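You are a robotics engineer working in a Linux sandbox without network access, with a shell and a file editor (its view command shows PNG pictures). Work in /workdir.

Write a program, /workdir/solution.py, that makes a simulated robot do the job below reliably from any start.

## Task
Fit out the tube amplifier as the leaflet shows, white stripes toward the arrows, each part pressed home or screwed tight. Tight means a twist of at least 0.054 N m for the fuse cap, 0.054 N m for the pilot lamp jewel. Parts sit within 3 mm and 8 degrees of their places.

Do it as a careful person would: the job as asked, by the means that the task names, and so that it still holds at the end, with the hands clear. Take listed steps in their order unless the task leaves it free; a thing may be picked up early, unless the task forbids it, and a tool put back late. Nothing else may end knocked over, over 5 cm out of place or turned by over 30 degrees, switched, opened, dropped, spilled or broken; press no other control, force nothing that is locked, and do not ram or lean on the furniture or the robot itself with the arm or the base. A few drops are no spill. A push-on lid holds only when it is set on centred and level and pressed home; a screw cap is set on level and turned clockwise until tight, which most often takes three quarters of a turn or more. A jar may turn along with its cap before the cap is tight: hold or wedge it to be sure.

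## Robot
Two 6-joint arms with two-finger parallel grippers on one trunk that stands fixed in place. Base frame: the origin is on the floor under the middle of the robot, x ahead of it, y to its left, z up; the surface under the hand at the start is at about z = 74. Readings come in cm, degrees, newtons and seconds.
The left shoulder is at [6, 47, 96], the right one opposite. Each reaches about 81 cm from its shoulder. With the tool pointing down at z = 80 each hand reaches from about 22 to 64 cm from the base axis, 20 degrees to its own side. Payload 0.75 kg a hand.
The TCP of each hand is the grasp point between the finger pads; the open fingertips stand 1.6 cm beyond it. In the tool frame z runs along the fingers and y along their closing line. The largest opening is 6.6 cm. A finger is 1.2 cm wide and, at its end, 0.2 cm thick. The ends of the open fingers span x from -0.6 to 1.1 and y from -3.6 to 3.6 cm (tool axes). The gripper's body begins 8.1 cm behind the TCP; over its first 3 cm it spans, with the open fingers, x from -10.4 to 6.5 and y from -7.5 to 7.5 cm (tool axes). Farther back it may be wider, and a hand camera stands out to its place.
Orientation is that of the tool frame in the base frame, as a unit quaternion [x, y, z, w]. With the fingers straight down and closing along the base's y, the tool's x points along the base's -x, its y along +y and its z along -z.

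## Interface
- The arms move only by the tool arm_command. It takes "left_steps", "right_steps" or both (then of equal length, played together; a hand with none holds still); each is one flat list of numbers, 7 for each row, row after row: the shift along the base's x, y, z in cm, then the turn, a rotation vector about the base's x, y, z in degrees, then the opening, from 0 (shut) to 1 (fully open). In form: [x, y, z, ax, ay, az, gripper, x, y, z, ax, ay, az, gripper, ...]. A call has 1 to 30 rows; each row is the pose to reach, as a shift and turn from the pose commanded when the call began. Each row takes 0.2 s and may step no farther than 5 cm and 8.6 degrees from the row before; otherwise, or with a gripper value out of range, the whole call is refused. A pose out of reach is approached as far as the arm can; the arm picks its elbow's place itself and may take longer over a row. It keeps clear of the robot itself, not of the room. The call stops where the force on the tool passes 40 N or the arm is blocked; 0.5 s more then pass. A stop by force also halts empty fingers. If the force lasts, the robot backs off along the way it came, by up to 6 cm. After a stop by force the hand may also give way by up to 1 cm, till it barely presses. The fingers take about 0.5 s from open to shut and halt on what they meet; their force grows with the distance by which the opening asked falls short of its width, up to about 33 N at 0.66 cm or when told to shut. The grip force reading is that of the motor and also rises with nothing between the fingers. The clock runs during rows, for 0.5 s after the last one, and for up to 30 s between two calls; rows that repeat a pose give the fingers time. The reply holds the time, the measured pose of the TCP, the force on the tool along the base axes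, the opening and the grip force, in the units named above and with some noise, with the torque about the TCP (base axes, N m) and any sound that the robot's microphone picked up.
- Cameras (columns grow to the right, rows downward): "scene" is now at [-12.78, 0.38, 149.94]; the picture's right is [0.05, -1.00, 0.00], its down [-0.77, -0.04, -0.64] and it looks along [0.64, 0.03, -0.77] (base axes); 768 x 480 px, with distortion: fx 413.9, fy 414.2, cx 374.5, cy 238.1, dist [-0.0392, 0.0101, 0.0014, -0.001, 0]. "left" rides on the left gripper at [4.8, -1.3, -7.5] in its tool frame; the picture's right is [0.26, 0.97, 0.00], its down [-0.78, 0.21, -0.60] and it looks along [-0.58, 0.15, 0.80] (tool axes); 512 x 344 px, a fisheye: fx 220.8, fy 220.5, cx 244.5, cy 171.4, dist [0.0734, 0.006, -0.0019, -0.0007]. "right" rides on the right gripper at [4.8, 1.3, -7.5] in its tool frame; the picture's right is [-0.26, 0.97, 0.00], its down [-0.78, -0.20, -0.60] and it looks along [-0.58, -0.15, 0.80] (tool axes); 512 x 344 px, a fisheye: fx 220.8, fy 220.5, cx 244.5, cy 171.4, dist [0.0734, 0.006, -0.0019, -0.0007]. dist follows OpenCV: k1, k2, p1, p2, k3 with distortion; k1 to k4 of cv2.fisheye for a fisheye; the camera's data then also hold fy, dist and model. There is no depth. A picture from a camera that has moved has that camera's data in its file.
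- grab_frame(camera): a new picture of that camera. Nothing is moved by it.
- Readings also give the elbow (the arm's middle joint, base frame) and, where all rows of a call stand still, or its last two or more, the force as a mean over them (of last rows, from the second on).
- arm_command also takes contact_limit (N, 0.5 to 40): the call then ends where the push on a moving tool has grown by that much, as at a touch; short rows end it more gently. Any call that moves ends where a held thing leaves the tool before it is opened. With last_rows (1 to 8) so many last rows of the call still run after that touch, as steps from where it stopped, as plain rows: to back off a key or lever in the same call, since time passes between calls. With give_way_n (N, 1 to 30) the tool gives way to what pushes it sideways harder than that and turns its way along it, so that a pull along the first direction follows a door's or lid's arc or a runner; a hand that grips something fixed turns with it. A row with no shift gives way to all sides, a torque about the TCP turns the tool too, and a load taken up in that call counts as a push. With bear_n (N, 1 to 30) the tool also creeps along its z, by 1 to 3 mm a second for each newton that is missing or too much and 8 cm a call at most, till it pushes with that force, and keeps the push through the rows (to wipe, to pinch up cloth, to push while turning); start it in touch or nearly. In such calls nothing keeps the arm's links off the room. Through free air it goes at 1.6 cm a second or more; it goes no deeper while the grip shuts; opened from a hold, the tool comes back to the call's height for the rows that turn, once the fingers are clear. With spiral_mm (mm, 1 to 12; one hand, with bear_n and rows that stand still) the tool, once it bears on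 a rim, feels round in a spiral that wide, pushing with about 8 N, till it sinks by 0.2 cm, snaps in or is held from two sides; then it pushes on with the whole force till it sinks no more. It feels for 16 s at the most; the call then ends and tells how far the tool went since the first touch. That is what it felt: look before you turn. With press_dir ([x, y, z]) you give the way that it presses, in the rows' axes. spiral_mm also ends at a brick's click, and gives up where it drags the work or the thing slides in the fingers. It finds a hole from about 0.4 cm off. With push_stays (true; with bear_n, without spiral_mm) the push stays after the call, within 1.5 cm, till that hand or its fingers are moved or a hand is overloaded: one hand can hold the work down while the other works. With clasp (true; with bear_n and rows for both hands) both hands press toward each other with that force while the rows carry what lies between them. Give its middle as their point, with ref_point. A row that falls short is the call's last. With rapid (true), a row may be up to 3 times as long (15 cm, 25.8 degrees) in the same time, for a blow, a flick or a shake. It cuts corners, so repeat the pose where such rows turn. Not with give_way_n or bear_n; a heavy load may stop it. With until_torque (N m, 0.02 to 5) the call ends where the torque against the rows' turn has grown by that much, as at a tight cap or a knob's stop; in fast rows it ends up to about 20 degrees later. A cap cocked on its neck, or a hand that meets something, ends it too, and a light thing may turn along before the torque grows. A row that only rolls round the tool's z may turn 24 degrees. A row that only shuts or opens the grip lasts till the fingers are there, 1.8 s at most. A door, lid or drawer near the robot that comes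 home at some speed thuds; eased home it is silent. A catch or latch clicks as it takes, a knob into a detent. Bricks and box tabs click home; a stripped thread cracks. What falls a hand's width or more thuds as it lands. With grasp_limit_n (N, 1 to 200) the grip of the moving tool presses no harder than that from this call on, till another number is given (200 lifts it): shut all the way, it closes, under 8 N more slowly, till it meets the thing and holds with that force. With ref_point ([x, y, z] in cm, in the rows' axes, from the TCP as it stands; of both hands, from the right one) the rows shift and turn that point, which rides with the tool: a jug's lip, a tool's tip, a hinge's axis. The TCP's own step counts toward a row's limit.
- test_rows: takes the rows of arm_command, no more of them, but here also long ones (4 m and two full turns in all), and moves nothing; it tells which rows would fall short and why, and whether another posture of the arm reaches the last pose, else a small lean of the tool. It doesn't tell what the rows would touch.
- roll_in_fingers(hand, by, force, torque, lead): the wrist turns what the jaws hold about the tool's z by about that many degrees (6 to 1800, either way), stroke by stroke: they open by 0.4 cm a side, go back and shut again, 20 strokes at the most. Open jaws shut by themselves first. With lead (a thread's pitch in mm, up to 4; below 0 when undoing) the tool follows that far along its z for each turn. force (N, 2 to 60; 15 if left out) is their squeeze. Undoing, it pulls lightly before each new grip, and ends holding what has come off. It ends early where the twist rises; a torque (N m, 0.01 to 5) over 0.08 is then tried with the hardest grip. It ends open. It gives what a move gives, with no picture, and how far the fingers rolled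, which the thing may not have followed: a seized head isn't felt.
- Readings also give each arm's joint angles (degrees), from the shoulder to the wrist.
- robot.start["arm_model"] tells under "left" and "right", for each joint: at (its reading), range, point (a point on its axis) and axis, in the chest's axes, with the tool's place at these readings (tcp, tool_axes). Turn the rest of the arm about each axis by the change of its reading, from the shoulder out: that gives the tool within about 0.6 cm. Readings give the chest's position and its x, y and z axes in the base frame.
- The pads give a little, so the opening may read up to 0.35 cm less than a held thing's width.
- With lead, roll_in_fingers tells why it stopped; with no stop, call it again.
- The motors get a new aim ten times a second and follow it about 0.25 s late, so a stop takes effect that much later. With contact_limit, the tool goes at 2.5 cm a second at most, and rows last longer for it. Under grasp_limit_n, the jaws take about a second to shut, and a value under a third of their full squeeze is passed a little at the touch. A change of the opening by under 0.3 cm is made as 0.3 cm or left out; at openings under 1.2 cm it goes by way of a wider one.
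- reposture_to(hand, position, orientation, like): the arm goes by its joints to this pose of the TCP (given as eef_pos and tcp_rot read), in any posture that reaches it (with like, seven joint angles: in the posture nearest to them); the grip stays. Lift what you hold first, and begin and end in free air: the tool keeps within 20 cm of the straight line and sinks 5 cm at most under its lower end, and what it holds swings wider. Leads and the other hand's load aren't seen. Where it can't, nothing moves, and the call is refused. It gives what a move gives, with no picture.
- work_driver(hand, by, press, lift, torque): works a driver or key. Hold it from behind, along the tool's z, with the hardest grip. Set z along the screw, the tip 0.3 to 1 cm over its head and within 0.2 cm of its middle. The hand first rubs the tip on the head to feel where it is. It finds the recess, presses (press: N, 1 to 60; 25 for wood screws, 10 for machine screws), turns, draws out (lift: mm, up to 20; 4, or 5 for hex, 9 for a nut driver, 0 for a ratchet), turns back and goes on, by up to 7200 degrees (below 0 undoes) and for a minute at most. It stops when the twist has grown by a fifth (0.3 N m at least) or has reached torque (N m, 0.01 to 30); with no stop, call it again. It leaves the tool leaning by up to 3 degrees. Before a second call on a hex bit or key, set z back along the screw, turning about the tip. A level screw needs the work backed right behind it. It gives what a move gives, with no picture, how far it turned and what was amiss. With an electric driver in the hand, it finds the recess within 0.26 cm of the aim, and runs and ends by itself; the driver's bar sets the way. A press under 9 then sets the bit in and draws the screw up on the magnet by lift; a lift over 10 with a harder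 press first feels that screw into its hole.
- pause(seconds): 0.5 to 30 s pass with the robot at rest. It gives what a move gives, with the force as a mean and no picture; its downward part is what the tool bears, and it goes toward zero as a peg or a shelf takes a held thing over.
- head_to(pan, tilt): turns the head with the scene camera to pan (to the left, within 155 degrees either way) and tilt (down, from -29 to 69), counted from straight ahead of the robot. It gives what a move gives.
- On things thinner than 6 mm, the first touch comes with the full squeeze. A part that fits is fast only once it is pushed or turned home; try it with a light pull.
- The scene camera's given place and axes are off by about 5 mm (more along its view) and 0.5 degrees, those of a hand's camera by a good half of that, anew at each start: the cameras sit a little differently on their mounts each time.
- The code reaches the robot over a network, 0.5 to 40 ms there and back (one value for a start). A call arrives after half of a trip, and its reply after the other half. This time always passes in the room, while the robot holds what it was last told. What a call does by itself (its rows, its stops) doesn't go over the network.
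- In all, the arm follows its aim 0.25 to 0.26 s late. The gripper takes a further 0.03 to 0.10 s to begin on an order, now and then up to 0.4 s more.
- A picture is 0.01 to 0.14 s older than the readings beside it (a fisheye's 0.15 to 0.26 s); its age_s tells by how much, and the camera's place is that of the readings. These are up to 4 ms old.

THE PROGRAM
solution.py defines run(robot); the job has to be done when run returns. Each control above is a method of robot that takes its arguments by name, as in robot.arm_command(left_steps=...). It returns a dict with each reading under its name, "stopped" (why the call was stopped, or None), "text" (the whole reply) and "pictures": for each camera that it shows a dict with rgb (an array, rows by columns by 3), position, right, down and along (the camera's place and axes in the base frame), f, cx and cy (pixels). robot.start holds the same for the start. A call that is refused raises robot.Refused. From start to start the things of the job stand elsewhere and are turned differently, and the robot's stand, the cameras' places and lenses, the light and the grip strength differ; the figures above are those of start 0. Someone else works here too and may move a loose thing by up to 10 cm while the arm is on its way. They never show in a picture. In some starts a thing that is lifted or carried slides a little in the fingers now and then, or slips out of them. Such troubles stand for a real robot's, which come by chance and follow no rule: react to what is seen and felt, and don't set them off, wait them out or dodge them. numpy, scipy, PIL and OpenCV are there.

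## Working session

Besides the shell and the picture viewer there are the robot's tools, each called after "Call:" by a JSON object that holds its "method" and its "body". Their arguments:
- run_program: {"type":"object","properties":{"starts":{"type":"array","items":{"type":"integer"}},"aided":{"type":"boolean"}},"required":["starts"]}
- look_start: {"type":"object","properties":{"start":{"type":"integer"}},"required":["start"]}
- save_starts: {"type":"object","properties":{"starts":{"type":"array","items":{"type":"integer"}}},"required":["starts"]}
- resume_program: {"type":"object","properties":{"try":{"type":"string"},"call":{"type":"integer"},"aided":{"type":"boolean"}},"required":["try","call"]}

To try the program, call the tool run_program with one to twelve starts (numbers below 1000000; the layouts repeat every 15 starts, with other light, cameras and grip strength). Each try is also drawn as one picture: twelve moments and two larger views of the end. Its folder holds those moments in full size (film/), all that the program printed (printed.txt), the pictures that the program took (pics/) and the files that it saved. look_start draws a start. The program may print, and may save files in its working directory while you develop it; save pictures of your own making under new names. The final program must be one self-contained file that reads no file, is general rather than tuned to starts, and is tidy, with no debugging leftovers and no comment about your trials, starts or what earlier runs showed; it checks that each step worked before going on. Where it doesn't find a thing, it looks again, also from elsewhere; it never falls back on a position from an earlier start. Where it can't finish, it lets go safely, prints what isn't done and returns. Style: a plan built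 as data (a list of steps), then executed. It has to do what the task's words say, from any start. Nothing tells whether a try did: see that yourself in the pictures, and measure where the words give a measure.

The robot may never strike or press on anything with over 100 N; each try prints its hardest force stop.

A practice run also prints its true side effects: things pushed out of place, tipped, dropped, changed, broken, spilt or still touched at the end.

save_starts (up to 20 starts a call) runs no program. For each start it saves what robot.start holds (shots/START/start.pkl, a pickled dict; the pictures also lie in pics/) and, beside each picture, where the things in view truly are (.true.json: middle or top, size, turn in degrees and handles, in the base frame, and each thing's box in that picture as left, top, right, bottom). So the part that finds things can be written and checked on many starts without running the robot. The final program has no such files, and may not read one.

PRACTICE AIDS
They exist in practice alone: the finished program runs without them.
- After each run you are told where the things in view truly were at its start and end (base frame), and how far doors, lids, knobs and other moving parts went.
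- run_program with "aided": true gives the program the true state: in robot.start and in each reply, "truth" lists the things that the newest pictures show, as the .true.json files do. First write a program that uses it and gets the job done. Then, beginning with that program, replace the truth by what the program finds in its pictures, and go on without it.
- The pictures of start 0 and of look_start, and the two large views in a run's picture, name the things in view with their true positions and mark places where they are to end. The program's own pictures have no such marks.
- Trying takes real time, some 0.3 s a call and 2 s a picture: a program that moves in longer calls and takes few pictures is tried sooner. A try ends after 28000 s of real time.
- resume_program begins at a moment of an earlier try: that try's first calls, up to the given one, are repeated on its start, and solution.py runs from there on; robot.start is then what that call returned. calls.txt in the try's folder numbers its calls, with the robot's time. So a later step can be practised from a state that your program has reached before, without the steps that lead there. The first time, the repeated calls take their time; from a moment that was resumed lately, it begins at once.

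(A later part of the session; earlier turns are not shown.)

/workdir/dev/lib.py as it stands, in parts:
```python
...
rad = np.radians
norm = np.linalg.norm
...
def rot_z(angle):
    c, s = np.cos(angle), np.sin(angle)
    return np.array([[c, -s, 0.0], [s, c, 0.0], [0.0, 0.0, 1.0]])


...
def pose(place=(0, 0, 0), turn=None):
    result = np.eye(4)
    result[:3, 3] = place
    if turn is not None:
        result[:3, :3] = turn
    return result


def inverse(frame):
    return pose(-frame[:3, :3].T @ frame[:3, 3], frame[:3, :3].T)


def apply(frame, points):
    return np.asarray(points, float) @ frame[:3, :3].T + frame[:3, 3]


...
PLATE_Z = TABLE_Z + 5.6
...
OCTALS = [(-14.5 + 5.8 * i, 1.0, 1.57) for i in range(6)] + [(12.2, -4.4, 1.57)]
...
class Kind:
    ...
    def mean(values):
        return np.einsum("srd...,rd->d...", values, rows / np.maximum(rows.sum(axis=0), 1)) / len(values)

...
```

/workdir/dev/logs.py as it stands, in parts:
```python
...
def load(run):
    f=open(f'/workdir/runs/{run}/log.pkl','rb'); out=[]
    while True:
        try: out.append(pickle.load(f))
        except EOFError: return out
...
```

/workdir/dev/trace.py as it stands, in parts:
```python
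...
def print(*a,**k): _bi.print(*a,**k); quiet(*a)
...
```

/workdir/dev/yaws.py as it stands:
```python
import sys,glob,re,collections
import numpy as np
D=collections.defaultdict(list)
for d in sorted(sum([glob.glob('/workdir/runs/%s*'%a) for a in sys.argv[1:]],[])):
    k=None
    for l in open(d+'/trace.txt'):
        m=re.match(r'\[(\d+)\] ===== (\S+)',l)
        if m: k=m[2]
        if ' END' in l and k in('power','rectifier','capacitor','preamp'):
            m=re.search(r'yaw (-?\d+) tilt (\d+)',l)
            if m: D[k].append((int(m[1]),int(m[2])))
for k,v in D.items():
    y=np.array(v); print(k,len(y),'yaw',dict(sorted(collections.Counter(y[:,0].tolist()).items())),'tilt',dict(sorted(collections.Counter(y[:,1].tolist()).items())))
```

Call:
{"method": "run_program", "body": {"starts": [91,94,95,96,97,98,99,100,101,102,103,104], "aided": true}}

```text
start 91: the program ran to its end; ended at 1664 s after 1027 calls; force stops 0; side effects: none; picture: runs/036_start91/film.png
truly, at the start (base frame, cm): amplifier chassis middle [55.1, 1.3, 80.1], turned -90.0 degrees; power tube middle [62.0, 37.1, 80.2], turned -69.0 degrees; power tube middle [62.1, 30.7, 80.2], turned -124.0 degrees; power tube middle [62.3, 24.3, 80.2], turned -89.0 degrees; power tube middle [56.0, 36.9, 80.2], turned -34.0 degrees; rectifier tube middle [66.6, -35.0, 81.0], turned -120.0 degrees; plug-in capacitor middle [67.2, -28.2, 79.2], turned -65.0 degrees; plug-in capacitor middle [66.0, -41.1, 79.2], turned -145.0 degrees; preamp tube middle [56.1, 30.5, 78.3], turned -109.0 degrees; tube shield middle [32.3, 12.0, 77.1], turned -125.0 degrees; control knob middle [34.2, -19.8, 75.0], turned -114.0 degrees; preamp tube middle [56.3, 24.1, 78.3], turned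 -49.0 degrees; tube shield middle [35.6, 20.4, 77.1], turned -74.0 degrees; control knob middle [52.9, -32.1, 75.0], turned -124.0 degrees; preamp tube middle [50.7, 24.0, 78.3], turned -79.0 degrees; tube shield middle [29.8, 25.0, 77.1], turned -98.0 degrees
truly, at the end (base frame, cm): amplifier chassis middle [55.1, 1.3, 80.1], turned -90.0 degrees; power tube middle [55.9, 10.0, 85.3], turned -89.0 degrees; power tube middle [56.0, -1.6, 85.3], turned -90.0 degrees; power tube middle [55.9, 4.2, 85.3], turned -89.0 degrees; power tube middle [55.9, 15.8, 85.3], turned -89.0 degrees; rectifier tube middle [56.0, -7.4, 86.0], turned -90.0 degrees; plug-in capacitor middle [50.5, -10.9, 84.3], turned -90.0 degrees; plug-in capacitor middle [56.0, -13.2, 84.3], turned -91.0 degrees; tube shield middle [50.5, 1.3, 82.8], turned 32.0 degrees; control knob middle [46.2, -13.2, 80.9], turned 9.0 degrees; tube shield middle [50.5, 7.1, 82.8], turned 71.0 degrees; control knob middle [46.2, -1.2, 80.9], turned 44.0 degrees; tube shield middle [50.5, 12.9, 82.8], turned 130.0 degrees; control knob middle [46.2, -7.2, 80.9], turned 24.0 degrees; fuse cap middle [50.6, -4.5, 82.1], turned 126.0 degrees; pilot lamp jewel middle [45.9, 16.3, 81.0], turned -164.0 degrees
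All parts are fitted.
real time 2058, cpu 50, calls 1027

start 94: the program ran to its end; ended at 1533 s after 964 calls; force stops 0; side effects: none; picture: runs/036_start94/film.png
truly, at the start (base frame, cm): amplifier chassis middle [49.8, -2.7, 80.1], turned -89.0 degrees; glass fuse middle [53.6, -32.9, 76.0], turned -83.0 degrees; power tube middle [66.0, 39.0, 80.2], turned -87.0 degrees; power tube middle [64.2, 32.9, 80.2], turned -142.0 degrees; power tube middle [62.4, 26.7, 80.2], turned -107.0 degrees; power tube middle [60.3, 40.7, 80.2], turned -52.0 degrees; rectifier tube middle [59.6, -35.6, 81.0], turned -108.0 degrees; plug-in capacitor middle [58.8, -28.9, 79.2], turned -53.0 degrees; plug-in capacitor middle [60.3, -41.8, 79.2], turned -133.0 degrees; preamp tube middle [58.5, 34.6, 78.3], turned -127.0 degrees; tube shield middle [39.7, 24.0, 77.1], turned -105.0 degrees; control knob middle [29.2, -13.6, 75.0], turned -65.0 degrees; preamp tube middle [56.6, 28.4, 78.3], turned -67.0 degrees; tube shield middle [34.6, 15.3, 77.1], turned -114.0 degrees; control knob middle [38.7, -25.6, 75.0], turned -102.0 degrees; preamp tube middle [51.3, 30.0, 78.3], turned -97.0 degrees
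truly, at the end (base frame, cm): amplifier chassis middle [49.8, -2.7, 80.1], turned -89.0 degrees; power tube middle [50.7, -5.6, 85.3], turned -90.0 degrees; power tube middle [50.3, 11.8, 85.3], turned -88.0 degrees; power tube middle [50.4, 6.0, 85.3], turned -87.0 degrees; power tube middle [50.6, 0.2, 85.3], turned -88.0 degrees; rectifier tube middle [50.8, -11.4, 86.0], turned -89.0 degrees; plug-in capacitor middle [45.6, -15.0, 84.3], turned -90.0 degrees; plug-in capacitor middle [50.9, -17.2, 84.3], turned -89.0 degrees; tube shield middle [45.2, -2.8, 82.8], turned 112.0 degrees; control knob middle [40.9, -5.4, 80.9], turned 66.0 degrees; tube shield middle [45.0, 8.8, 82.8], turned 68.0 degrees; control knob middle [41.2, -17.4, 80.9], turned 120.0 degrees; tube shield middle [45.1, 3.0, 82.8], turned 116.0 degrees; control knob middle [41.0, -11.4, 80.9], turned -53.0 degrees; fuse cap middle [45.4, -8.6, 82.1], turned 127.0 degrees; pilot lamp jewel middle [40.3, 12.0, 81.0], turned 145.0 degrees
All parts are fitted.
real time 1882, cpu 50, calls 964

start 95: the program ran to its end; ended at 1678 s after 1056 calls; force stops 0; side effects: none; picture: runs/036_start95/film.png
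truly, at the start (base frame, cm): amplifier chassis middle [51.3, -0.8, 80.1], turned -92.0 degrees; power tube middle [57.3, 43.2, 80.2], turned -35.0 degrees; power tube middle [61.0, 38.0, 80.2], turned -90.0 degrees; power tube middle [64.6, 32.8, 80.2], turned -55.0 degrees; power tube middle [52.4, 39.8, 80.2], turned 0.0 degrees; rectifier tube middle [64.4, -34.6, 81.0], turned -109.0 degrees; plug-in capacitor middle [63.6, -27.9, 79.2], turned -54.0 degrees; plug-in capacitor middle [65.0, -40.8, 79.2], turned -134.0 degrees; preamp tube middle [56.1, 34.6, 78.3], turned -75.0 degrees; tube shield middle [38.0, 22.9, 77.1], turned -98.0 degrees; control knob middle [31.4, -23.4, 75.0], turned -125.0 degrees; preamp tube middle [59.7, 29.3, 78.3], turned -15.0 degrees; tube shield middle [37.3, 28.4, 77.1], turned -115.0 degrees; control knob middle [39.8, -31.1, 75.0], turned -86.0 degrees; preamp tube middle [55.2, 26.1, 78.3], turned -45.0 degrees; tube shield middle [28.3, 23.1, 77.1], turned -84.0 degrees
truly, at the end (base frame, cm): amplifier chassis middle [51.3, -0.8, 80.1], turned -92.0 degrees; power tube middle [52.4, 7.8, 85.3], turned -90.0 degrees; power tube middle [52.0, -3.7, 85.3], turned -92.0 degrees; power tube middle [52.2, 2.0, 85.3], turned -92.0 degrees; power tube middle [52.6, 13.6, 85.3], turned -91.0 degrees; rectifier tube middle [51.9, -9.5, 86.0], turned -92.0 degrees; plug-in capacitor middle [46.5, -12.9, 84.3], turned -92.0 degrees; plug-in capacitor middle [51.5, -15.3, 84.3], turned -94.0 degrees; tube shield middle [46.7, -0.7, 82.8], turned 50.0 degrees; control knob middle [41.9, -15.0, 80.9], turned 43.0 degrees; tube shield middle [47.1, 10.9, 82.8], turned 27.0 degrees; control knob middle [42.1, -9.0, 80.9],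 turned -33.0 degrees; tube shield middle [46.9, 5.1, 82.8], turned 78.0 degrees; control knob middle [42.3, -3.0, 80.9], turned -159.0 degrees; fuse cap middle [46.6, -6.5, 82.1], turned 33.0 degrees; pilot lamp jewel middle [42.6, 14.5, 81.0], turned 77.0 degrees
All parts are fitted.
real time 1989, cpu 55, calls 1056

start 96: the program ran to its end; ended at 1662 s after 1048 calls; force stops 0; side effects: none; picture: runs/036_start96/film.png
truly, at the start (base frame, cm): amplifier chassis middle [49.9, -1.2, 80.1], turned -86.0 degrees; glass fuse middle [58.1, -28.3, 76.0], turned -91.0 degrees; power tube middle [59.1, 40.5, 80.2], turned -47.0 degrees; power tube middle [61.5, 34.6, 80.2], turned -102.0 degrees; power tube middle [64.0, 28.7, 80.2], turned -67.0 degrees; power tube middle [53.5, 38.2, 80.2], turned -12.0 degrees; rectifier tube middle [63.8, -31.8, 81.0], turned -116.0 degrees; plug-in capacitor middle [63.9, -25.0, 79.2], turned -61.0 degrees; plug-in capacitor middle [63.7, -38.0, 79.2], turned -141.0 degrees; preamp tube middle [56.0, 32.3, 78.3], turned -87.0 degrees; tube shield middle [36.1, 21.7, 77.1], turned -81.0 degrees; control knob middle [42.3, -24.6, 75.0], turned -105.0 degrees; preamp tube middle [58.5, 26.4, 78.3], turned -27.0 degrees; tube shield middle [40.0, 27.7, 77.1], turned -119.0 degrees; control knob middle [50.3, -34.9, 75.0], turned -113.0 degrees; preamp tube middle [53.3, 24.3, 78.3], turned -57.0 degrees
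truly, at the end (base frame, cm): amplifier chassis middle [49.9, -1.2, 80.1], turned -86.0 degrees; power tube middle [50.1, 7.5, 85.3], turned -86.0 degrees; power tube middle [50.9, -4.0, 85.3], turned -87.0 degrees; power tube middle [50.5, 1.7, 85.3], turned -87.0 degrees; power tube middle [49.7, 13.3, 85.3], turned -85.0 degrees; rectifier tube middle [51.3, -9.8, 86.0], turned -87.0 degrees; plug-in capacitor middle [46.2, -13.7, 84.3], turned -86.0 degrees; plug-in capacitor middle [51.7, -15.6, 84.3], turned -85.0 degrees; tube shield middle [44.9, 4.3, 82.8], turned 153.0 degrees; control knob middle [41.9, -16.3, 80.9], turned 89.0 degrees; tube shield middle [45.3, -1.5, 82.8], turned 96.0 degrees; control knob middle [41.1, -4.3, 80.9], turned 50.0 degrees; tube shield middle [44.5, 10.1, 82.8], turned -176.0 degrees; control knob middle [41.5, -10.3, 80.9], turned 16.0 degrees; fuse cap middle [45.7, -7.3, 82.1], turned 67.0 degrees; pilot lamp jewel middle [39.7, 13.1, 81.0], turned -171.0 degrees
fit: the fuse is not where it was
All parts are fitted.
real time 1919, cpu 56, calls 1048

start 97: the program ran to its end; ended at 1512 s after 900 calls; force stops 0; side effects: none; picture: runs/036_start97/film.png
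truly, at the start (base frame, cm): amplifier chassis middle [49.9, -0.5, 80.1], turned -90.0 degrees; glass fuse middle [56.0, -32.3, 76.0], turned -85.0 degrees; power tube middle [64.6, 40.2, 80.2], turned -57.0 degrees; power tube middle [66.0, 33.9, 80.2], turned -112.0 degrees; power tube middle [67.4, 27.7, 80.2], turned -77.0 degrees; power tube middle [58.7, 38.8, 80.2], turned -22.0 degrees; rectifier tube middle [62.0, -35.3, 81.0], turned -110.0 degrees; plug-in capacitor middle [61.4, -28.5, 79.2], turned -55.0 degrees; plug-in capacitor middle [62.5, -41.5, 79.2], turned -135.0 degrees; preamp tube middle [60.2, 32.6, 78.3], turned -97.0 degrees; tube shield middle [38.2, 21.9, 77.1], turned -101.0 degrees; control knob middle [48.1, -22.3, 75.0], turned -109.0 degrees; preamp tube middle [61.6, 26.3, 78.3], turned -37.0 degrees; tube shield middle [39.2, 26.7, 77.1], turned -86.0 degrees; control knob middle [32.8, -19.8, 75.0], turned -81.0 degrees; preamp tube middle [56.1, 25.1, 78.3], turned -67.0 degrees
truly, at the end (base frame, cm): amplifier chassis middle [49.9, -0.5, 80.1], turned -90.0 degrees; power tube middle [50.7, 2.4, 85.3], turned -91.0 degrees; power tube middle [50.6, -3.4, 85.3], turned -90.0 degrees; power tube middle [50.7, 14.0, 85.3], turned -89.0 degrees; power tube middle [50.7, 8.2, 85.3], turned -90.0 degrees; rectifier tube middle [50.6, -9.2, 86.0], turned -90.0 degrees; plug-in capacitor middle [45.3, -12.7, 84.3], turned -91.0 degrees; plug-in capacitor middle [50.7, -15.0, 84.3], turned -91.0 degrees; tube shield middle [45.3, 5.3, 82.8], turned 133.0 degrees; control knob middle [40.8, -15.0, 80.9], turned 106.0 degrees; tube shield middle [45.3, 11.1, 82.8], turned 64.0 degrees; control knob middle [40.8, -9.0, 80.9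], turned 27.0 degrees; tube shield middle [45.3, -0.5, 82.8], turned 71.0 degrees; control knob middle [40.8, -3.0, 80.9], turned -174.0 degrees; fuse cap middle [45.2, -6.3, 82.1], turned 152.0 degrees; pilot lamp jewel middle [40.7, 14.5, 81.0], turned 180.0 degrees
All parts are fitted.
real time 1762, cpu 49, calls 900

start 98: the program ran to its end; ended at 1632 s after 1019 calls; force stops 0; side effects: none; picture: runs/036_start98/film.png
truly, at the start (base frame, cm): amplifier chassis middle [48.9, 0.3, 80.1], turned -88.0 degrees; power tube middle [70.0, 39.1, 80.2], turned -77.0 degrees; power tube middle [69.1, 32.8, 80.2], turned -132.0 degrees; power tube middle [68.3, 26.5, 80.2], turned -97.0 degrees; power tube middle [64.0, 39.9, 80.2], turned -42.0 degrees; rectifier tube middle [62.0, -31.6, 81.0], turned -88.0 degrees; plug-in capacitor middle [58.9, -25.6, 79.2], turned -33.0 degrees; plug-in capacitor middle [64.7, -37.2, 79.2], turned -113.0 degrees; preamp tube middle [63.2, 33.6, 78.3], turned -117.0 degrees; tube shield middle [43.3, 22.1, 77.1], turned -66.0 degrees; control knob middle [38.0, -23.3, 75.0], turned -96.0 degrees; preamp tube middle [62.4, 27.2, 78.3], turned -57.0 degrees; tube shield middle [40.4, 27.5, 77.1], turned -88.0 degrees; control knob middle [43.6, -22.8, 75.0], turned -122.0 degrees; preamp tube middle [56.8, 28.0, 78.3], turned -87.0 degrees; tube shield middle [31.9, 30.4, 77.1], turned -95.0 degrees
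truly, at the end (base frame, cm): amplifier chassis middle [48.9, 0.3, 80.1], turned -88.0 degrees; power tube middle [49.8, -2.6, 85.3], turned -88.0 degrees; power tube middle [49.2, 14.8, 85.3], turned -87.0 degrees; power tube middle [49.4, 9.0, 85.3], turned -88.0 degrees; power tube middle [49.6, 3.2, 85.3], turned -88.0 degrees; rectifier tube middle [50.0, -8.4, 86.0], turned -88.0 degrees; plug-in capacitor middle [44.9, -12.0, 84.3], turned -88.0 degrees; plug-in capacitor middle [49.9, -14.2, 84.3], turned -91.0 degrees; tube shield middle [43.9, 11.7, 82.8], turned 31.0 degrees; control knob middle [40.0, -2.5, 80.9], turned 119.0 degrees; tube shield middle [44.3, 0.1, 82.8], turned 65.0 degrees; control knob middle [40.4, -14.5, 80.9], turned 122.0 degrees; tube shield middle [44.1, 5.9, 82.8], turned 58.0 degrees; control knob middle [40.2, -8.5, 80.9], turned 1.0 degrees; fuse cap middle [44.5, -5.7, 82.1], turned 75.0 degrees; pilot lamp jewel middle [39.2, 15.0, 81.0], turned 139.0 degrees
All parts are fitted.
real time 1919, cpu 49, calls 1019

start 99: the program ran to its end; ended at 1636 s after 1028 calls; force stops 1, the hardest at 40 N; side effects: none; picture: runs/036_start99/film.png
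truly, at the start (base frame, cm): amplifier chassis middle [57.6, -3.0, 80.1], turned -94.0 degrees; power tube middle [59.7, 37.1, 80.2], turned -58.0 degrees; power tube middle [61.0, 30.8, 80.2], turned -113.0 degrees; power tube middle [62.4, 24.6, 80.2], turned -78.0 degrees; power tube middle [53.8, 35.8, 80.2], turned -23.0 degrees; rectifier tube middle [59.7, -36.9, 81.0], turned -105.0 degrees; plug-in capacitor middle [58.5, -30.2, 79.2], turned -50.0 degrees; plug-in capacitor middle [60.8, -43.0, 79.2], turned -130.0 degrees; preamp tube middle [55.2, 29.5, 78.3], turned -98.0 degrees; tube shield middle [31.7, 14.3, 77.1], turned -92.0 degrees; control knob middle [38.2, -15.9, 75.0], turned -92.0 degrees; preamp tube middle [56.5, 23.3, 78.3], turned -38.0 degrees; tube shield middle [38.8, 25.2, 77.1], turned -99.0 degrees; control knob middle [37.8, -24.1, 75.0], turned -114.0 degrees; preamp tube middle [51.1, 22.1, 78.3], turned -68.0 degrees; tube shield middle [32.6, 21.7, 77.1], turned -112.0 degrees
truly, at the end (base frame, cm): amplifier chassis middle [57.6, -3.0, 80.1], turned -94.0 degrees; power tube middle [59.5, 11.4, 85.3], turned -95.0 degrees; power tube middle [58.6, -0.2, 85.3], turned -94.0 degrees; power tube middle [59.1, 5.6, 85.3], turned -95.0 degrees; power tube middle [58.2, -6.0, 85.3], turned -93.0 degrees; rectifier tube middle [57.7, -11.7, 86.0], turned -94.0 degrees; plug-in capacitor middle [52.2, -14.8, 84.3], turned -94.0 degrees; plug-in capacitor middle [57.4, -17.5, 84.3], turned -96.0 degrees; tube shield middle [53.0, -2.6, 82.8], turned 118.0 degrees; control knob middle [48.5, -4.8, 80.9], turned 40.0 degrees; tube shield middle [53.5, 3.1, 82.8], turned 116.0 degrees; control knob middle [48.0, -10.8,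 80.9], turned -1.0 degrees; tube shield middle [53.9, 8.9, 82.8], turned 125.0 degrees; control knob middle [47.5, -16.8, 80.9], turned 63.0 degrees; fuse cap middle [52.6, -8.4, 82.1], turned 13.0 degrees; pilot lamp jewel middle [49.6, 12.7, 81.0], turned -144.0 degrees
All parts are fitted.
real time 1897, cpu 48, calls 1028

start 100: the program ran to its end; ended at 1808 s after 1119 calls; force stops 0; side effects: none; picture: runs/036_start100/film.png
truly, at the start (base frame, cm): amplifier chassis middle [58.1, -2.6, 80.1], turned -84.0 degrees; power tube middle [65.5, 39.2, 80.2], turned -63.0 degrees; power tube middle [66.3, 32.9, 80.2], turned -118.0 degrees; power tube middle [67.1, 26.5, 80.2], turned -83.0 degrees; power tube middle [59.6, 38.5, 80.2], turned -28.0 degrees; rectifier tube middle [63.2, -36.2, 81.0], turned -109.0 degrees; plug-in capacitor middle [62.4, -29.4, 79.2], turned -54.0 degrees; plug-in capacitor middle [63.9, -42.3, 79.2], turned -134.0 degrees; preamp tube middle [60.3, 32.2, 78.3], turned -103.0 degrees; tube shield middle [37.4, 23.8, 77.1], turned -57.0 degrees; control knob middle [32.8, -21.5, 75.0], turned -73.0 degrees; preamp tube middle [61.1, 25.8, 78.3], turned -43.0 degrees; tube shield middle [43.1, 19.9, 77.1], turned -73.0 degrees; control knob middle [46.7, -34.9, 75.0], turned -111.0 degrees; preamp tube middle [55.5, 25.1, 78.3], turned -73.0 degrees; tube shield middle [45.8, 28.5, 77.1], turned -88.0 degrees
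truly, at the end (base frame, cm): amplifier chassis middle [58.1, -2.6, 80.1], turned -84.0 degrees; power tube middle [57.4, 11.9, 85.3], turned -82.0 degrees; power tube middle [58.6, 0.3, 85.3], turned -84.0 degrees; power tube middle [58.0, 6.1, 85.3], turned -83.0 degrees; power tube middle [59.1, -5.4, 85.3], turned -84.0 degrees; rectifier tube middle [59.7, -11.2, 86.0], turned -84.0 degrees; plug-in capacitor middle [54.9, -15.2, 84.3], turned -83.0 degrees; plug-in capacitor middle [60.5, -16.9, 84.3], turned -84.0 degrees; tube shield middle [53.5, -3.1, 82.8], turned 171.0 degrees; control knob middle [50.0, -12.0, 80.9], turned 120.0 degrees; tube shield middle [52.9, 2.7, 82.8], turned 133.0 degrees; control knob middle [49.4, -6.0, 80.9], turned 137.0 degrees; tube shield middle [52.3, 8.4, 82.8], turned 135.0 degrees; control knob middle [50.6, -18.0, 80.9], turned 180.0 degrees; fuse cap middle [54.1, -8.9, 82.1], turned 50.0 degrees; pilot lamp jewel middle [47.4, 11.4, 81.0], turned -166.0 degrees
fit: the shield is not where it was
fit: the shield is not where it was
fit: the jewel is not where it was
All parts are fitted.
real time 2125, cpu 52, calls 1119

start 101: the program ran to its end; ended at 1630 s after 986 calls; force stops 0; side effects: none; picture: runs/036_start101/film.png
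truly, at the start (base frame, cm): amplifier chassis middle [55.0, -2.0, 80.1], turned -91.0 degrees; glass fuse middle [53.0, -33.5, 76.0], turned -82.0 degrees; power tube middle [62.1, 37.1, 80.2], turned -76.0 degrees; power tube middle [61.4, 30.7, 80.2], turned -131.0 degrees; power tube middle [60.8, 24.4, 80.2], turned -96.0 degrees; power tube middle [56.1, 37.7, 80.2], turned -41.0 degrees; rectifier tube middle [59.1, -36.2, 81.0], turned -107.0 degrees; plug-in capacitor middle [58.2, -29.4, 79.2], turned -52.0 degrees; plug-in capacitor middle [59.9, -42.3, 79.2], turned -132.0 degrees; preamp tube middle [55.5, 31.3, 78.3], turned -116.0 degrees; tube shield middle [33.4, 16.8, 77.1], turned -115.0 degrees; control knob middle [34.0, -24.1, 75.0], turned -55.0 degrees; preamp tube middle [54.8, 25.0, 78.3], turned -56.0 degrees; tube shield middle [34.1, 29.9, 77.1], turned -77.0 degrees; control knob middle [27.3, -20.1, 75.0], turned -103.0 degrees; preamp tube middle [49.2, 25.5, 78.3], turned -86.0 degrees
truly, at the end (base frame, cm): amplifier chassis middle [55.0, -2.0, 80.1], turned -91.0 degrees; power tube middle [56.0, 6.6, 85.3], turned -93.0 degrees; power tube middle [55.8, -5.0, 85.3], turned -91.0 degrees; power tube middle [55.9, 0.8, 85.3], turned -90.0 degrees; power tube middle [56.1, 12.4, 85.3], turned -93.0 degrees; rectifier tube middle [55.6, -10.8, 86.0], turned -92.0 degrees; plug-in capacitor middle [50.3, -14.1, 84.3], turned -90.0 degrees; plug-in capacitor middle [55.7, -16.6, 84.3], turned -91.0 degrees; tube shield middle [50.4, -1.9, 82.8], turned 28.0 degrees; control knob middle [46.0, -4.4, 80.9], turned 154.0 degrees; tube shield middle [50.7, 9.6, 82.8], turned 63.0 degrees; control knob middle [45.7, -16.3, 80.9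], turned 120.0 degrees; tube shield middle [50.6, 3.8, 82.8], turned 76.0 degrees; control knob middle [45.8, -10.4, 80.9], turned 91.0 degrees; fuse cap middle [50.3, -7.7, 82.1], turned 101.0 degrees; pilot lamp jewel middle [46.2, 13.1, 81.0], turned -154.0 degrees
All parts are fitted.
real time 1914, cpu 49, calls 986

start 102: the program ran to its end; ended at 1577 s after 963 calls; force stops 0; side effects: none; picture: runs/036_start102/film.png
truly, at the start (base frame, cm): amplifier chassis middle [46.8, -1.3, 80.1], turned -96.0 degrees; power tube middle [58.4, 40.6, 80.2], turned -69.0 degrees; power tube middle [58.5, 34.2, 80.2], turned -124.0 degrees; power tube middle [58.7, 27.8, 80.2], turned -89.0 degrees; power tube middle [52.4, 40.5, 80.2], turned -34.0 degrees; rectifier tube middle [65.6, -33.4, 81.0], turned -123.0 degrees; plug-in capacitor middle [66.6, -26.6, 79.2], turned -68.0 degrees; plug-in capacitor middle [64.7, -39.5, 79.2], turned -148.0 degrees; preamp tube middle [52.5, 34.1, 78.3], turned -109.0 degrees; tube shield middle [37.1, 23.4, 77.1], turned -67.0 degrees; control knob middle [52.1, -26.2, 75.0], turned -105.0 degrees; preamp tube middle [52.7, 27.7, 78.3], turned -49.0 degrees; tube shield middle [28.6, 21.1, 77.1], turned -91.0 degrees; control knob middle [38.8, -24.2, 75.0], turned -74.0 degrees; preamp tube middle [47.1, 27.5, 78.3], turned -79.0 degrees; tube shield middle [53.1, 21.2, 77.1], turned -73.0 degrees
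truly, at the end (base frame, cm): amplifier chassis middle [46.8, -1.3, 80.1], turned -96.0 degrees; power tube middle [48.6, 7.3, 85.3], turned -95.0 degrees; power tube middle [47.3, -4.3, 85.3], turned -96.0 degrees; power tube middle [47.9, 1.5, 85.3], turned -97.0 degrees; power tube middle [49.2, 13.0, 85.3], turned -96.0 degrees; rectifier tube middle [46.7, -10.0, 86.0], turned -97.0 degrees; plug-in capacitor middle [41.0, -12.9, 84.3], turned -97.0 degrees; plug-in capacitor middle [46.1, -15.8, 84.3], turned -98.0 degrees; tube shield middle [42.3, -0.8, 82.8], turned 86.0 degrees; control knob middle [37.0, -8.8, 80.9], turned 35.0 degrees; tube shield middle [42.9, 5.0, 82.8], turned 71.0 degrees; control knob middle [36.3, -14.7, 80.9], turned 149.0 degrees; tube shield middle [43.5, 10.7, 82.8], turned -55.0 degrees; control knob middle [37.6, -2.8, 80.9], turned 146.0 degrees; fuse cap middle [41.6, -6.6, 82.1], turned 122.0 degrees; pilot lamp jewel middle [39.3, 14.6, 81.0], turned 124.0 degrees
All parts are fitted.
real time 1880, cpu 53, calls 963

start 103: the program ran to its end; ended at 1623 s after 992 calls; force stops 0; side effects: none; picture: runs/036_start103/film.png
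truly, at the start (base frame, cm): amplifier chassis middle [52.2, -1.7, 80.1], turned -87.0 degrees; power tube middle [61.5, 42.1, 80.2], turned -63.0 degrees; power tube middle [62.3, 35.8, 80.2], turned -118.0 degrees; power tube middle [63.1, 29.4, 80.2], turned -83.0 degrees; power tube middle [55.5, 41.4, 80.2], turned -28.0 degrees; rectifier tube middle [65.7, -33.7, 81.0], turned -129.0 degrees; plug-in capacitor middle [67.4, -27.1, 79.2], turned -74.0 degrees; plug-in capacitor middle [64.2, -39.7, 79.2], turned -154.0 degrees; preamp tube middle [56.3, 35.0, 78.3], turned -103.0 degrees; tube shield middle [36.1, 21.0, 77.1], turned -101.0 degrees; control knob middle [34.4, -13.9, 75.0], turned -113.0 degrees; preamp tube middle [57.1, 28.7, 78.3], turned -43.0 degrees; tube shield middle [39.1, 27.5, 77.1], turned -106.0 degrees; control knob middle [50.3, -36.2, 75.0], turned -54.0 degrees; preamp tube middle [51.6, 28.0, 78.3], turned -73.0 degrees; tube shield middle [30.9, 24.5, 77.1], turned -124.0 degrees
truly, at the end (base frame, cm): amplifier chassis middle [52.2, -1.7, 80.1], turned -87.0 degrees; power tube middle [52.6, 7.0, 85.3], turned -86.0 degrees; power tube middle [53.2, -4.6, 85.3], turned -86.0 degrees; power tube middle [52.9, 1.2, 85.3], turned -87.0 degrees; power tube middle [52.3, 12.8, 85.3], turned -88.0 degrees; rectifier tube middle [53.5, -10.4, 86.0], turned -87.0 degrees; plug-in capacitor middle [48.4, -14.2, 84.3], turned -88.0 degrees; plug-in capacitor middle [53.8, -16.2, 84.3], turned -88.0 degrees; tube shield middle [47.3, 3.8, 82.8], turned 136.0 degrees; control knob middle [43.7, -10.7, 80.9], turned -6.0 degrees; tube shield middle [47.6, -2.0, 82.8], turned 104.0 degrees; control knob middle [43.4, -4.7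, 80.9], turned 113.0 degrees; tube shield middle [47.0, 9.6, 82.8], turned 111.0 degrees; control knob middle [44.0, -16.7, 80.9], turned 14.0 degrees; fuse cap middle [48.0, -7.8, 82.1], turned 180.0 degrees; pilot lamp jewel middle [42.2, 12.8, 81.0], turned 167.0 degrees
All parts are fitted.
real time 1969, cpu 52, calls 992

start 104: the program ran to its end; ended at 1778 s after 1133 calls; force stops 0; side effects: none; picture: runs/036_start104/film.png
truly, at the start (base frame, cm): amplifier chassis middle [55.9, -2.4, 80.1], turned -86.0 degrees; power tube middle [69.0, 37.8, 80.2], turned -92.0 degrees; power tube middle [66.5, 31.8, 80.2], turned -147.0 degrees; power tube middle [64.1, 25.9, 80.2], turned -112.0 degrees; power tube middle [63.4, 40.0, 80.2], turned -57.0 degrees; rectifier tube middle [64.9, -36.2, 81.0], turned -109.0 degrees; plug-in capacitor middle [64.2, -29.4, 79.2], turned -54.0 degrees; plug-in capacitor middle [65.6, -42.3, 79.2], turned -134.0 degrees; preamp tube middle [61.0, 34.1, 78.3], turned -132.0 degrees; tube shield middle [32.1, 17.9, 77.1], turned -63.0 degrees; control knob middle [35.0, -13.4, 75.0], turned -63.0 degrees; preamp tube middle [58.6, 28.2, 78.3], turned -72.0 degrees; tube shield middle [35.4, 24.5, 77.1], turned -62.0 degrees; control knob middle [33.0, -26.6, 75.0], turned -55.0 degrees; preamp tube middle [53.4, 30.3, 78.3], turned -102.0 degrees; tube shield middle [41.3, 29.8, 77.1], turned -65.0 degrees
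truly, at the end (base frame, cm): amplifier chassis middle [55.9, -2.4, 80.1], turned -86.0 degrees; power tube middle [56.5, 0.6, 85.3], turned -86.0 degrees; power tube middle [55.6, 12.1, 85.3], turned -87.0 degrees; power tube middle [56.9, -5.2, 85.3], turned -84.0 degrees; power tube middle [56.0, 6.4, 85.3], turned -84.0 degrees; rectifier tube middle [57.4, -11.0, 86.0], turned -86.0 degrees; plug-in capacitor middle [52.1, -14.9, 84.3], turned -86.0 degrees; plug-in capacitor middle [57.5, -16.8, 84.3], turned -85.0 degrees; tube shield middle [50.9, 3.1, 82.8], turned 99.0 degrees; control knob middle [47.1, -5.6, 80.9], turned 135.0 degrees; tube shield middle [50.4, 8.8, 82.8], turned 101.0 degrees; control knob middle [47.6, -11.5, 80.9], turned 134.0 degrees; tube shield middle [51.3, -2.7, 82.8], turned 61.0 degrees; control knob middle [48.0, -17.5, 80.9], turned 47.0 degrees; fuse cap middle [51.8, -8.5, 82.1], turned 28.0 degrees; pilot lamp jewel middle [45.6, 11.9, 81.0], turned 116.0 degrees
All parts are fitted.
real time 2068, cpu 53, calls 1133
```

```bash
cd /workdir; cp -r src dev/src_036; python3 dev/sum.py 036; python3 dev/yaws.py 036
```

```text
036_start100 pow@42 h1www; pow@98ww; pow@131ww; pow@159ww; rec@190 h1 p2www; cap@242 h1www tilt4; cap@295 h2wwww; fus@353ww; pre@378ww; pre@425ww; pre@451ww; fusC@488 s22ww; shi@706 !fit: the shield is not where it was; shi@715 !fit: the shield is not where it was; shi@722ww; shi@765ww; shi@809ww; jew@850 !fit: the jewel is not where it was; jew@858 h1 s10www; kno@1019 p2ww; kno@1059ww; kno@1087ww !All parts are fitted. !real time 2125, cpu 52, calls 1119;
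036_start101 pow@42ww; pow@83ww; pow@110ww; pow@147ww; rec@181ww; cap@219 h1www; cap@278ww; fus@310ww; pre@335 h1www; pre@394ww; pre@432ww; fusC@465 s19ww; shi@634ww; shi@673ww; shi@710ww; jew@748 s13ww; kno@894ww; kno@926ww; kno@954ww !All parts are fitted. !real time 1914, cpu 49, calls 986;
036_start102 pow@42ww; pow@84 h2wwww; pow@138ww; pow@173ww; rec@202ww; cap@236ww; cap@275ww; fus@305ww; pre@330ww; pre@374ww; pre@404ww; fusC@430 s18ww; shi@602ww; shi@639ww; shi@674ww; jew@709 s11ww; kno@867ww; kno@898ww; kno@927ww !All parts are fitted. !real time 1880, cpu 53, calls 963;
036_start103 pow@42ww; pow@116ww; pow@155ww; pow@183ww; rec@213ww; cap@249 h1 p2www; cap@293ww; fus@329ww; pre@364ww; pre@413ww; pre@444ww; fusC@473 s16ww; shi@637ww; shi@681ww; shi@717ww; jew@753 s10ww; kno@895ww; kno@927ww; kno@961ww !All parts are fitted. !real time 1969, cpu 52, calls 992;
036_start104 pow@42TBww; pow@121ww; pow@149 h3 p2wwwww; pow@240ww; rec@272ww; cap@311 p2ww; cap@356 h1www; fus@399ww; pre@423ww; pre@479ww; pre@502ww; fusC@526 h1 s17www; shi@729ww; shi@773ww; shi@812ww; jew@849 h4 s11wwwwww; kno@1043ww; kno@1078ww; kno@1108ww !All parts are fitted. !real time 2068, cpu 53, calls 1133;
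036_start91 pow@42ww; pow@90ww; pow@120ww; pow@154ww; rec@181ww; cap@215ww; cap@250 h1 p2www; fus@291ww; pre@315ww; pre@360ww; pre@387ww; fusC@410 h1 s26www; shi@653ww; shi@691ww; shi@728ww; jew@764 h1 s10www; kno@922ww; kno@960ww; kno@994ww !All parts are fitted. !real time 2058, cpu 50, calls 1027;
036_start94 pow@42ww; pow@91 h1www; pow@139ww; pow@169ww; rec@196ww; cap@231 p2ww; cap@271 h1www; fus@315ww; pre@342ww; pre@391ww; pre@422ww; fusC@454 s16ww; shi@625ww; shi@663ww; shi@703ww; jew@743 s9ww; kno@873ww; kno@906ww; kno@933ww !All parts are fitted. !real time 1882, cpu 50, calls 964;
036_start95 pow@42ww; pow@89ww; pow@119ww; pow@156 h1www; rec@205ww; cap@245ww; cap@288ww; fus@320ww; pre@350ww; pre@403ww; pre@429ww; fusC@459 h3 s17wwwww; shi@683ww; shi@721ww; shi@764ww; jew@803 s10ww; kno@949ww; kno@987ww; kno@1014 p2ww !All parts are fitted. !real time 1989, cpu 55, calls 1056;
036_start96 pow@42ww; pow@114 h1www; pow@165ww; pow@191ww; rec@220ww; cap@258 h1www; cap@309ww; fus@344 !fit: the fuse is not where it was; fus@351ww; pre@379 h1www yaw-4; pre@427ww; pre@454ww; fusC@490 s17ww; shi@671ww; shi@713ww; shi@748ww; jew@787 h1 s9www; kno@943ww; kno@976ww; kno@1010ww !All parts are fitted. !real time 1919, cpu 56, calls 1048;
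036_start97 pow@42ww; pow@83ww; pow@110ww; pow@139ww; rec@171ww; cap@205ww; cap@243ww; fus@273ww; pre@297ww; pre@343ww; pre@371ww; fusC@396 s16ww; shi@568ww; shi@604ww; shi@640ww; jew@678 s9ww; kno@804ww; kno@837ww; kno@868ww !All parts are fitted. !real time 1762, cpu 49, calls 900;
036_start98 pow@42ww; pow@91ww; pow@126ww; pow@159ww; rec@190ww; cap@223 p2ww tilt4; cap@272ww tilt4; fus@311ww; pre@335ww; pre@393ww; pre@424ww; fusC@458 s17ww; shi@631ww; shi@672ww; shi@717 p2ww; jew@766 s11ww; kno@909ww; kno@941ww; kno@971 h1www !All parts are fitted. !real time 1919, cpu 49, calls 1019;
036_start99 pow@42ww; pow@90ww; pow@120ww; pow@152ww; rec@183ww; cap@226ww; cap@264 p2ww; fus@300ww; pre@328ww; pre@374ww; pre@402ww; fusC@429 s25ww; shi@652ww; shi@690ww; shi@735ww; jew@778 s14ww; kno@933ww; kno@968ww; kno@996ww !All parts are fitted. !real time 1897, cpu 48, calls 1028;
power 48 yaw {-2: 2, -1: 9, 0: 17, 1: 15, 2: 5} tilt {0: 48}
rectifier 12 yaw {-1: 3, 0: 9} tilt {0: 12}
capacitor 24 yaw {-3: 2, -2: 2, -1: 8, 0: 8, 1: 4} tilt {0: 3, 1: 3, 2: 6, 3: 9, 4: 3}
preamp 36 yaw {-4: 1, -2: 1, -1: 5, 0: 12, 1: 11, 2: 6} tilt {0: 36}
```

```bash
cd /workdir; awk '/===== fuse \(/{f=1} /===== preamp/{f=0} f{print}' runs/036_start96/trace.txt | cut -c1-200 | head -30; echo; grep -B4 -A6 "not where" runs/036_start100/trace.txt | cut -c1-260
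```

```text
[344] ===== fuse (5.8, -4.4)
[344] choose right [ 58.83 -27.87  74.4 ] cost 0.2 h 2.9 lean 12 head 6 turn 12  
[347]  locate 1 False 0.30 [ 58.83 -27.87] TRUE d [-0.15 -0.38  0.  ] yaw -5 tilt 0
fit: the fuse is not where it was
[351] survey 19 [49.99 -0.72] [('shield', [29.6, 22.9]), ('shield', [36.0, 21.9]), ('shield', [39.9, 27.9]), ('knob', [51.1, -34.6]), ('knob', [34.9, -24.8]), ('knob', [42.8, -24.2]), ('fuse c', [50.5
[351] ===== fuse (5.8, -4.4)
[351] choose right [ 58.81 -27.89  74.4 ] cost 1.3 h 2.9 lean 12 head -54 turn 72  
[353]  locate 1 True 0.61 [ 58.76 -27.67] TRUE d [ 0.05 -0.32  0.  ] yaw -5 tilt 0
[355]  locate 1 True 0.62 [ 58.73 -27.69] TRUE d [ 0.04 -0.3   0.  ] yaw -5 tilt 0
[355]  locate 2 True 0.60 [ 58.74 -27.68] TRUE d [ 0.05 -0.31  0.  ] yaw -5 tilt 0
[357]  lower h -0.19 off [-0.14  0.04] rot [-0.4  0.2 -0.3] F [-3.3, -1.8, 3.9]
[361]  took opening 0.49 of 0.60 pad off [ 0.03 -0.07 -0.27]
[365]  view fits 0.48 0.48 0.48 own moved [0.02 0.02 0.01] marks 35 at [ 5.87 -4.47  4.57] yaw 157.8 tilt [-0.1 -0.2] TRUE d [ 0.02 -0.15 -0.07] yaw 67 tilt 0
[367]  view fits 0.49 0.51 0.51 own moved [-0.04  0.01 -0.  ] marks 37 at [ 5.8  -4.62  3.64] yaw 157.4 tilt [0.3 0.9] TRUE d [-0.01 -0.1  -0.04] yaw 67 tilt 1
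[376]  lower h -0.10 off [-0.15 -0.06] rot [-1.4  1.2 -0.3] F [-14.9, -14.6, 0.4]
[379]  END fit 0.51 [-0.01  0.   -0.08] tilt 0.3 marks 34 TRUE d [-0.01 -0.32  0.  ] yaw 66 tilt 0

[706]  END fit 0.49 [-0.01  0.01 -0.02] tilt 0.4 marks 29 
[706] ===== shield (0.0, -4.4)
[708] choose left [45.37 28.48 74.  ] cost 0.6 h 4.6 lean 36 head 114 turn -162  
[711]  locate 1 False 0.30 [45.37 28.48] TRUE d [-0.06 -0.05  0.  ] yaw -4 tilt 0
fit: the shield is not where it was
[715] survey 19 [57.45 -2.63] [('shield', [37.0, 23.8]), ('shield', [45.4, 28.4]), ('shield', [42.6, 19.9]), ('knob', [37.0, -30.1]), ('knob', [32.4, -21.5]), ('knob', [46.3, -34.8]), ('jewel', [42.3, 42.3])]
[715] ===== shield (0.0, -4.4)
[715] choose left [42.6  19.85 74.  ] cost 0.6 h 4.6 lean 36 head -180 turn 132  
[718]  locate 1 False 0.34 [42.6  19.85] TRUE d [-0.1  -0.02  0.  ] yaw 11 tilt 0
fit: the shield is not where it was
[722] survey 19 [57.45 -2.63] [('shield', [37.0, 23.8]), ('shield', [42.6, 19.9]), ('shield', [45.4, 28.4]), ('knob', [46.3, -34.8]), ('knob', [32.4, -21.5]), ('knob', [37.0, -30.2]), ('jewel', [42.2, 42.3])]
[722] ===== shield (0.0, -4.4)
[722] choose left [36.97 23.82 74.  ] cost 0.7 h 4.6 lean 36 head 84 turn -132  
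[725]  locate 1 True 0.43 [37.01 23.61] TRUE d [-0.28 -0.09  0.  ] yaw 27 tilt 0
[729]  locate 1 True 0.32 [36.97 23.55] TRUE d [-0.33 -0.05  0.  ] yaw 27 tilt 0
[729]  locate 2 True 0.36 [37.  23.6] TRUE d [-0.29 -0.08  0.  ] yaw 27 tilt 0
--
[850]  END fit 0.69 [-0.01  0.01 -0.07] tilt 0.3 marks 19 TRUE d [ 0.05 -0.22  0.  ] yaw -141 tilt 0
[850] ===== jewel (-15.0, -9.0)
[850] choose left [42.24 42.33 74.  ] cost 3.3 h 0.8 lean 18 head 96 turn -60  
[854]  locate 1 False 0.02 [42.24 42.33] 
fit: the jewel is not where it was
[858] survey 19 [57.45 -2.63] [('knob', [37.0, -30.2]), ('knob', [46.2, -34.8]), ('knob', [32.4, -21.5]), ('jewel', [49.0, 46.5])]
[858] ===== jewel (-15.0, -9.0)
[858] choose left [49.04 46.5  74.  ] cost 3.2 h 0.8 lean 18 head 96 turn -60  
[861]  locate 1 True 0.83 [48.91 46.42] 
[863]  locate 1 True 0.65 [48.88 46.39] 
[863]  locate 2 True 0.65 [48.9 46.4] 
```

```bash
cd /workdir/dev; cat > t62.py <<'E'
from logs import *
import sys
for run in sorted(r for r in os.listdir('/workdir/runs') if r[:3] in sys.argv[1:]):
    log=load(run); T={}
    reps=[r for n,nm,k,r in log if not nm.startswith('note') and r.get('truth')]
    ch=[t for r in reps for t in r['truth'] if 'chassis' in t['name']][-1]
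    C=pose([*ch['centre'][:2],PLATE_Z],rot_z(rad(ch['yaw'])))
    out={}
    for r in reps[len(reps)//2:]:
        for t in r['truth']:
            if any(k in t['name'] for k in('capac','power','rectif')):
                l=apply(inverse(C),t['centre']); i=np.argmin([norm(l[:2]-o[:2]) for o in np.array(OCTALS)])
                if norm(l[:2]-OCTALS[i][:2])<1: out[i]=(l[:2]-OCTALS[i][:2],t['tilt'],t['foot_top_z'],t['yaw']-ch['yaw'])
    b=np.mean([out[i][0] for i in out if i<5],0)
    print(run,b,*['| %s tilt %s z %s yaw %.0f'%(out[i][0]-b,*out[i][1:]) for i in (5,6) if i in out])
print([t for t in reps[-1]['truth']][:2]); print([t for r in reps for t in r['truth'] if 'capac' in t['name']][-1])
E
python3 t62.py 035 036; grep -A22 "===== capacitor" ../runs/036_start98/trace.txt | grep -v locate | cut -c1-190 | head -30
```

```text
035_start86 [-0.01 -0.17] | [0.   0.02] tilt 1 z [79.8, 88.8] yaw -1 | [-0.    0.08] tilt 2 z [79.8, 88.8] yaw 1
035_start87 [-0.   -0.16] | [-0.01  0.08] tilt 2 z [79.8, 88.8] yaw 0 | [-0.04 -0.1 ] tilt 0 z [79.8, 88.7] yaw -1
035_start88 [ 0.04 -0.15] | [ 0.02 -0.01] tilt 1 z [79.8, 88.8] yaw 0 | [ 0.02 -0.3 ] tilt 4 z [79.8, 88.9] yaw -1
035_start89 [-0.05 -0.21] | [0.06 0.2 ] tilt 1 z [79.8, 88.8] yaw -1 | [0.06 0.05] tilt 1 z [79.8, 88.8] yaw 0
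035_start90 [ 0.01 -0.15] | [ 0. -0.] tilt 1 z [79.8, 88.8] yaw -1 | [-0.09 -0.06] tilt 0 z [79.8, 88.7] yaw -2
035_start91 [ 0.   -0.16] | [-0.    0.06] tilt 0 z [79.8, 88.7] yaw -1 | [0.   0.16] tilt 2 z [79.8, 88.8] yaw 0
035_start92 [ 0.03 -0.2 ] | [0.04 0.08] tilt 3 z [79.8, 88.8] yaw 0 | [-0.04 -0.  ] tilt 2 z [79.8, 88.8] yaw 2
035_start93 [-0.02 -0.22] | [ 0.04 -0.13] tilt 1 z [79.8, 88.8] yaw 0 | [0.03 0.16] tilt 2 z [79.8, 88.8] yaw 0
036_start100 [ 0.02 -0.24] | [-0.05  0.13] tilt 3 z [79.8, 88.9] yaw 0 | [-0.03  0.14] tilt 3 z [79.8, 88.9] yaw 1
036_start101 [ 0.09 -0.17] | [0.   0.12] tilt 3 z [79.8, 88.9] yaw 0 | [-0.1   0.08] tilt 2 z [79.8, 88.8] yaw 1
036_start102 [-0.   -0.16] | [-0.   -0.02] tilt 1 z [79.8, 88.7] yaw -2 | [-0.05  0.  ] tilt 1 z [79.8, 88.8] yaw -1
036_start103 [ 0.04 -0.15] | [ 0.02 -0.01] tilt 0 z [79.8, 88.7] yaw -1 | [0.04 0.1 ] tilt 2 z [79.8, 88.8] yaw -1
036_start104 [-0.03 -0.21] | [ 0.01 -0.19] tilt 4 z [79.8, 88.9] yaw 1 | [ 0.04 -0.05] tilt 3 z [79.8, 88.8] yaw 0
036_start91 [ 0.   -0.16] | [-0.    0.06] tilt 1 z [79.8, 88.7] yaw -1 | [ 0.   -0.04] tilt 0 z [79.8, 88.7] yaw 0
036_start94 [ 0.01 -0.19] | [0.   0.04] tilt 0 z [79.8, 88.7] yaw 0 | [0.01 0.18] tilt 2 z [79.8, 88.8] yaw -1
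036_start95 [ 0.03 -0.18] | [-0.05 -0.11] tilt 3 z [79.8, 88.9] yaw -2 | [0.03 0.2 ] tilt 2 z [79.8, 88.8] yaw 0
036_start96 [ 0.01 -0.2 ] | [-0.02 -0.01] tilt 1 z [79.8, 88.8] yaw 1 | [0.   0.03] tilt 2 z [79.8, 88.8] yaw 0
036_start97 [ 0.   -0.24] | [-0.    0.04] tilt 3 z [79.8, 88.8] yaw -1 | [-0.    0.04] tilt 2 z [79.8, 88.8] yaw -1
036_start98 [ 0.03 -0.2 ] | [-0.   -0.31] tilt 4 z [79.8, 88.9] yaw -3 | [-0.07  0.17] tilt 3 z [79.8, 88.9] yaw 0
036_start99 [ 0.02 -0.18] | [-0.04 -0.01] tilt 1 z [79.8, 88.8] yaw -2 | [-0.07  0.02] tilt 2 z [79.8, 88.8] yaw 0
[{'name': 'amplifier chassis', 'centre': [57.6, -3.0, 80.1], 'size': [36.0, 23.0, 12.2], 'yaw': -94.0, 'tilt': 0, 'foot_top_z': [74.0, 86.2]}, {'name': 'power tube', 'centre': [59.5, 11.4, 85.3], 'size': [3.3, 3.3, 10.9], 'yaw': -95.0, 'tilt': 0, 'foot_top_z': [79.8, 90.7]}]
{'name': 'plug-in capacitor', 'centre': [57.4, -17.5, 84.3], 'size': [3.5, 3.5, 8.9], 'yaw': -96.0, 'tilt': 1, 'foot_top_z': [79.8, 88.8]}
[223] ===== capacitor (14.5, 1.0)
[232] choose right [ 65.   -36.38  74.8 ] cost 0.0 h 7.4 lean 18 head 18 turn 25 sure 22.0 views 0 
[239]  lower h -0.02 off [-0.01 -0.03] rot [-0.2  0.1  0.1] F [4.0, -0.1, 3.9]
[240]  took opening 3.38 of 3.42 pad off [-0.01 -0.02 -0.06]
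[243]   stripe 0 turn 0 sure 22.0
[243]  view fits 0.64 0.64 0.64 0.64 own moved [-0.08 -0.07  0.13] marks 18 at [14.69  0.9   3.99] yaw 0.6 tilt [-0.2  0.5] TRUE d [ 0.04 -0.22 -0.09] yaw 0 tilt 0
[247]   stripe -0 turn 0 sure 22.0
[247]  view fits 0.61 0.62 0.61 0.61 own moved [-0.07 -0.07  0.07] marks 17 at [14.54  1.17  2.71] yaw -0.3 tilt [-0.   0.1] TRUE d [ 0.   -0.27 -0.11] yaw -1 tilt 1
[258]  lower h 1.04 off [0.12 0.1 ] rot [ 1.5 -1.9 -0.4] F [9.0, 6.5, 2.3]
[262]  pressed [14.46  0.96  0.69] yaw -0.2 tilt [ 1.3 -1.8] []
   [268] heard: snap
[269]  pressed [14.68  0.75  0.16] yaw -0.1 tilt [ 0.9 -1.6] ['snap']
[272]  END fit 0.64 [-0.   -0.02  0.25] tilt 3.6 marks 17 TRUE d [-0.07 -0.5   0.  ] yaw -3 tilt 4
[272] ===== capacitor (12.2, -4.4)
[272] choose right [ 58.88 -24.75  74.8 ] cost 0.1 h 7.4 lean 18 head 84 turn -55 sure 15.4 views 4 
[278]  lower h 0.01 off [-0.    0.02] rot [-0.2  0.2 -0.1] F [1.3, 2.0, 4.3]
[279]  took opening 3.35 of 3.42 pad off [ 0.01  0.02 -0.01]
[282]   stripe -1 turn -1 sure 15.3
[282]  view fits 0.67 0.71 0.71 0.67 own moved [-0.05 -0.1   0.03] marks 24 at [11.96 -4.61  4.1 ] yaw -0.7 tilt [-0.5  0.7] TRUE d [-0.02 -0.21 -0.  ] yaw 0 tilt 0
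[286]   stripe 1 turn 1 sure 15.4
[286]  view fits 0.69 0.76 0.76 0.69 0.70 0.75 0.75 0.69 own moved [-0.05 -0.08  0.02] marks 24 at [12.05 -4.49  3.73] yaw 0.7 tilt [0.2 0.1] TRUE d [-0.01 -0.23 -0.03] yaw 0 tilt 1
[301]  lower h 0.40 off [0.41 0.2 ] rot [-0.8  1.4  0.1] F [-1.3, -2.6, 13.4]
   [307] heard: snap
[308]  pressed [12.11 -4.13  0.12] yaw -0.2 tilt [-0.9  1.5] ['snap']
[311]  END fit 0.66 [-0.01  0.    0.4 ] tilt 1.4 marks 22 TRUE d [-0.05 -0.03 -0.1 ] yaw -1 tilt 4
[311] ===== fuse (5.8, -4.4)
[311] choose right [ 55.35 -30.5   74.4 ] cost 0.2 h 2.9 lean 12 head 18 turn 0  
[318]  lower h -0.11 off [-0.02 -0.05] rot [ 0.1 -0.2  0. ] F [-1.5, -0.5, 4.3]
[319]  took opening 0.47 of 0.60 pad off [-0.03  0.   -0.12]
[322]  view fits 0.66 0.65 0.65 own moved [ 0.04 -0.01  0.01] marks 30 at [ 5.67 -4.32  4.68] yaw 87.3 tilt [0.1 0.3] TRUE d [-0.03 -0.28  0.02] yaw 25 tilt 0
```

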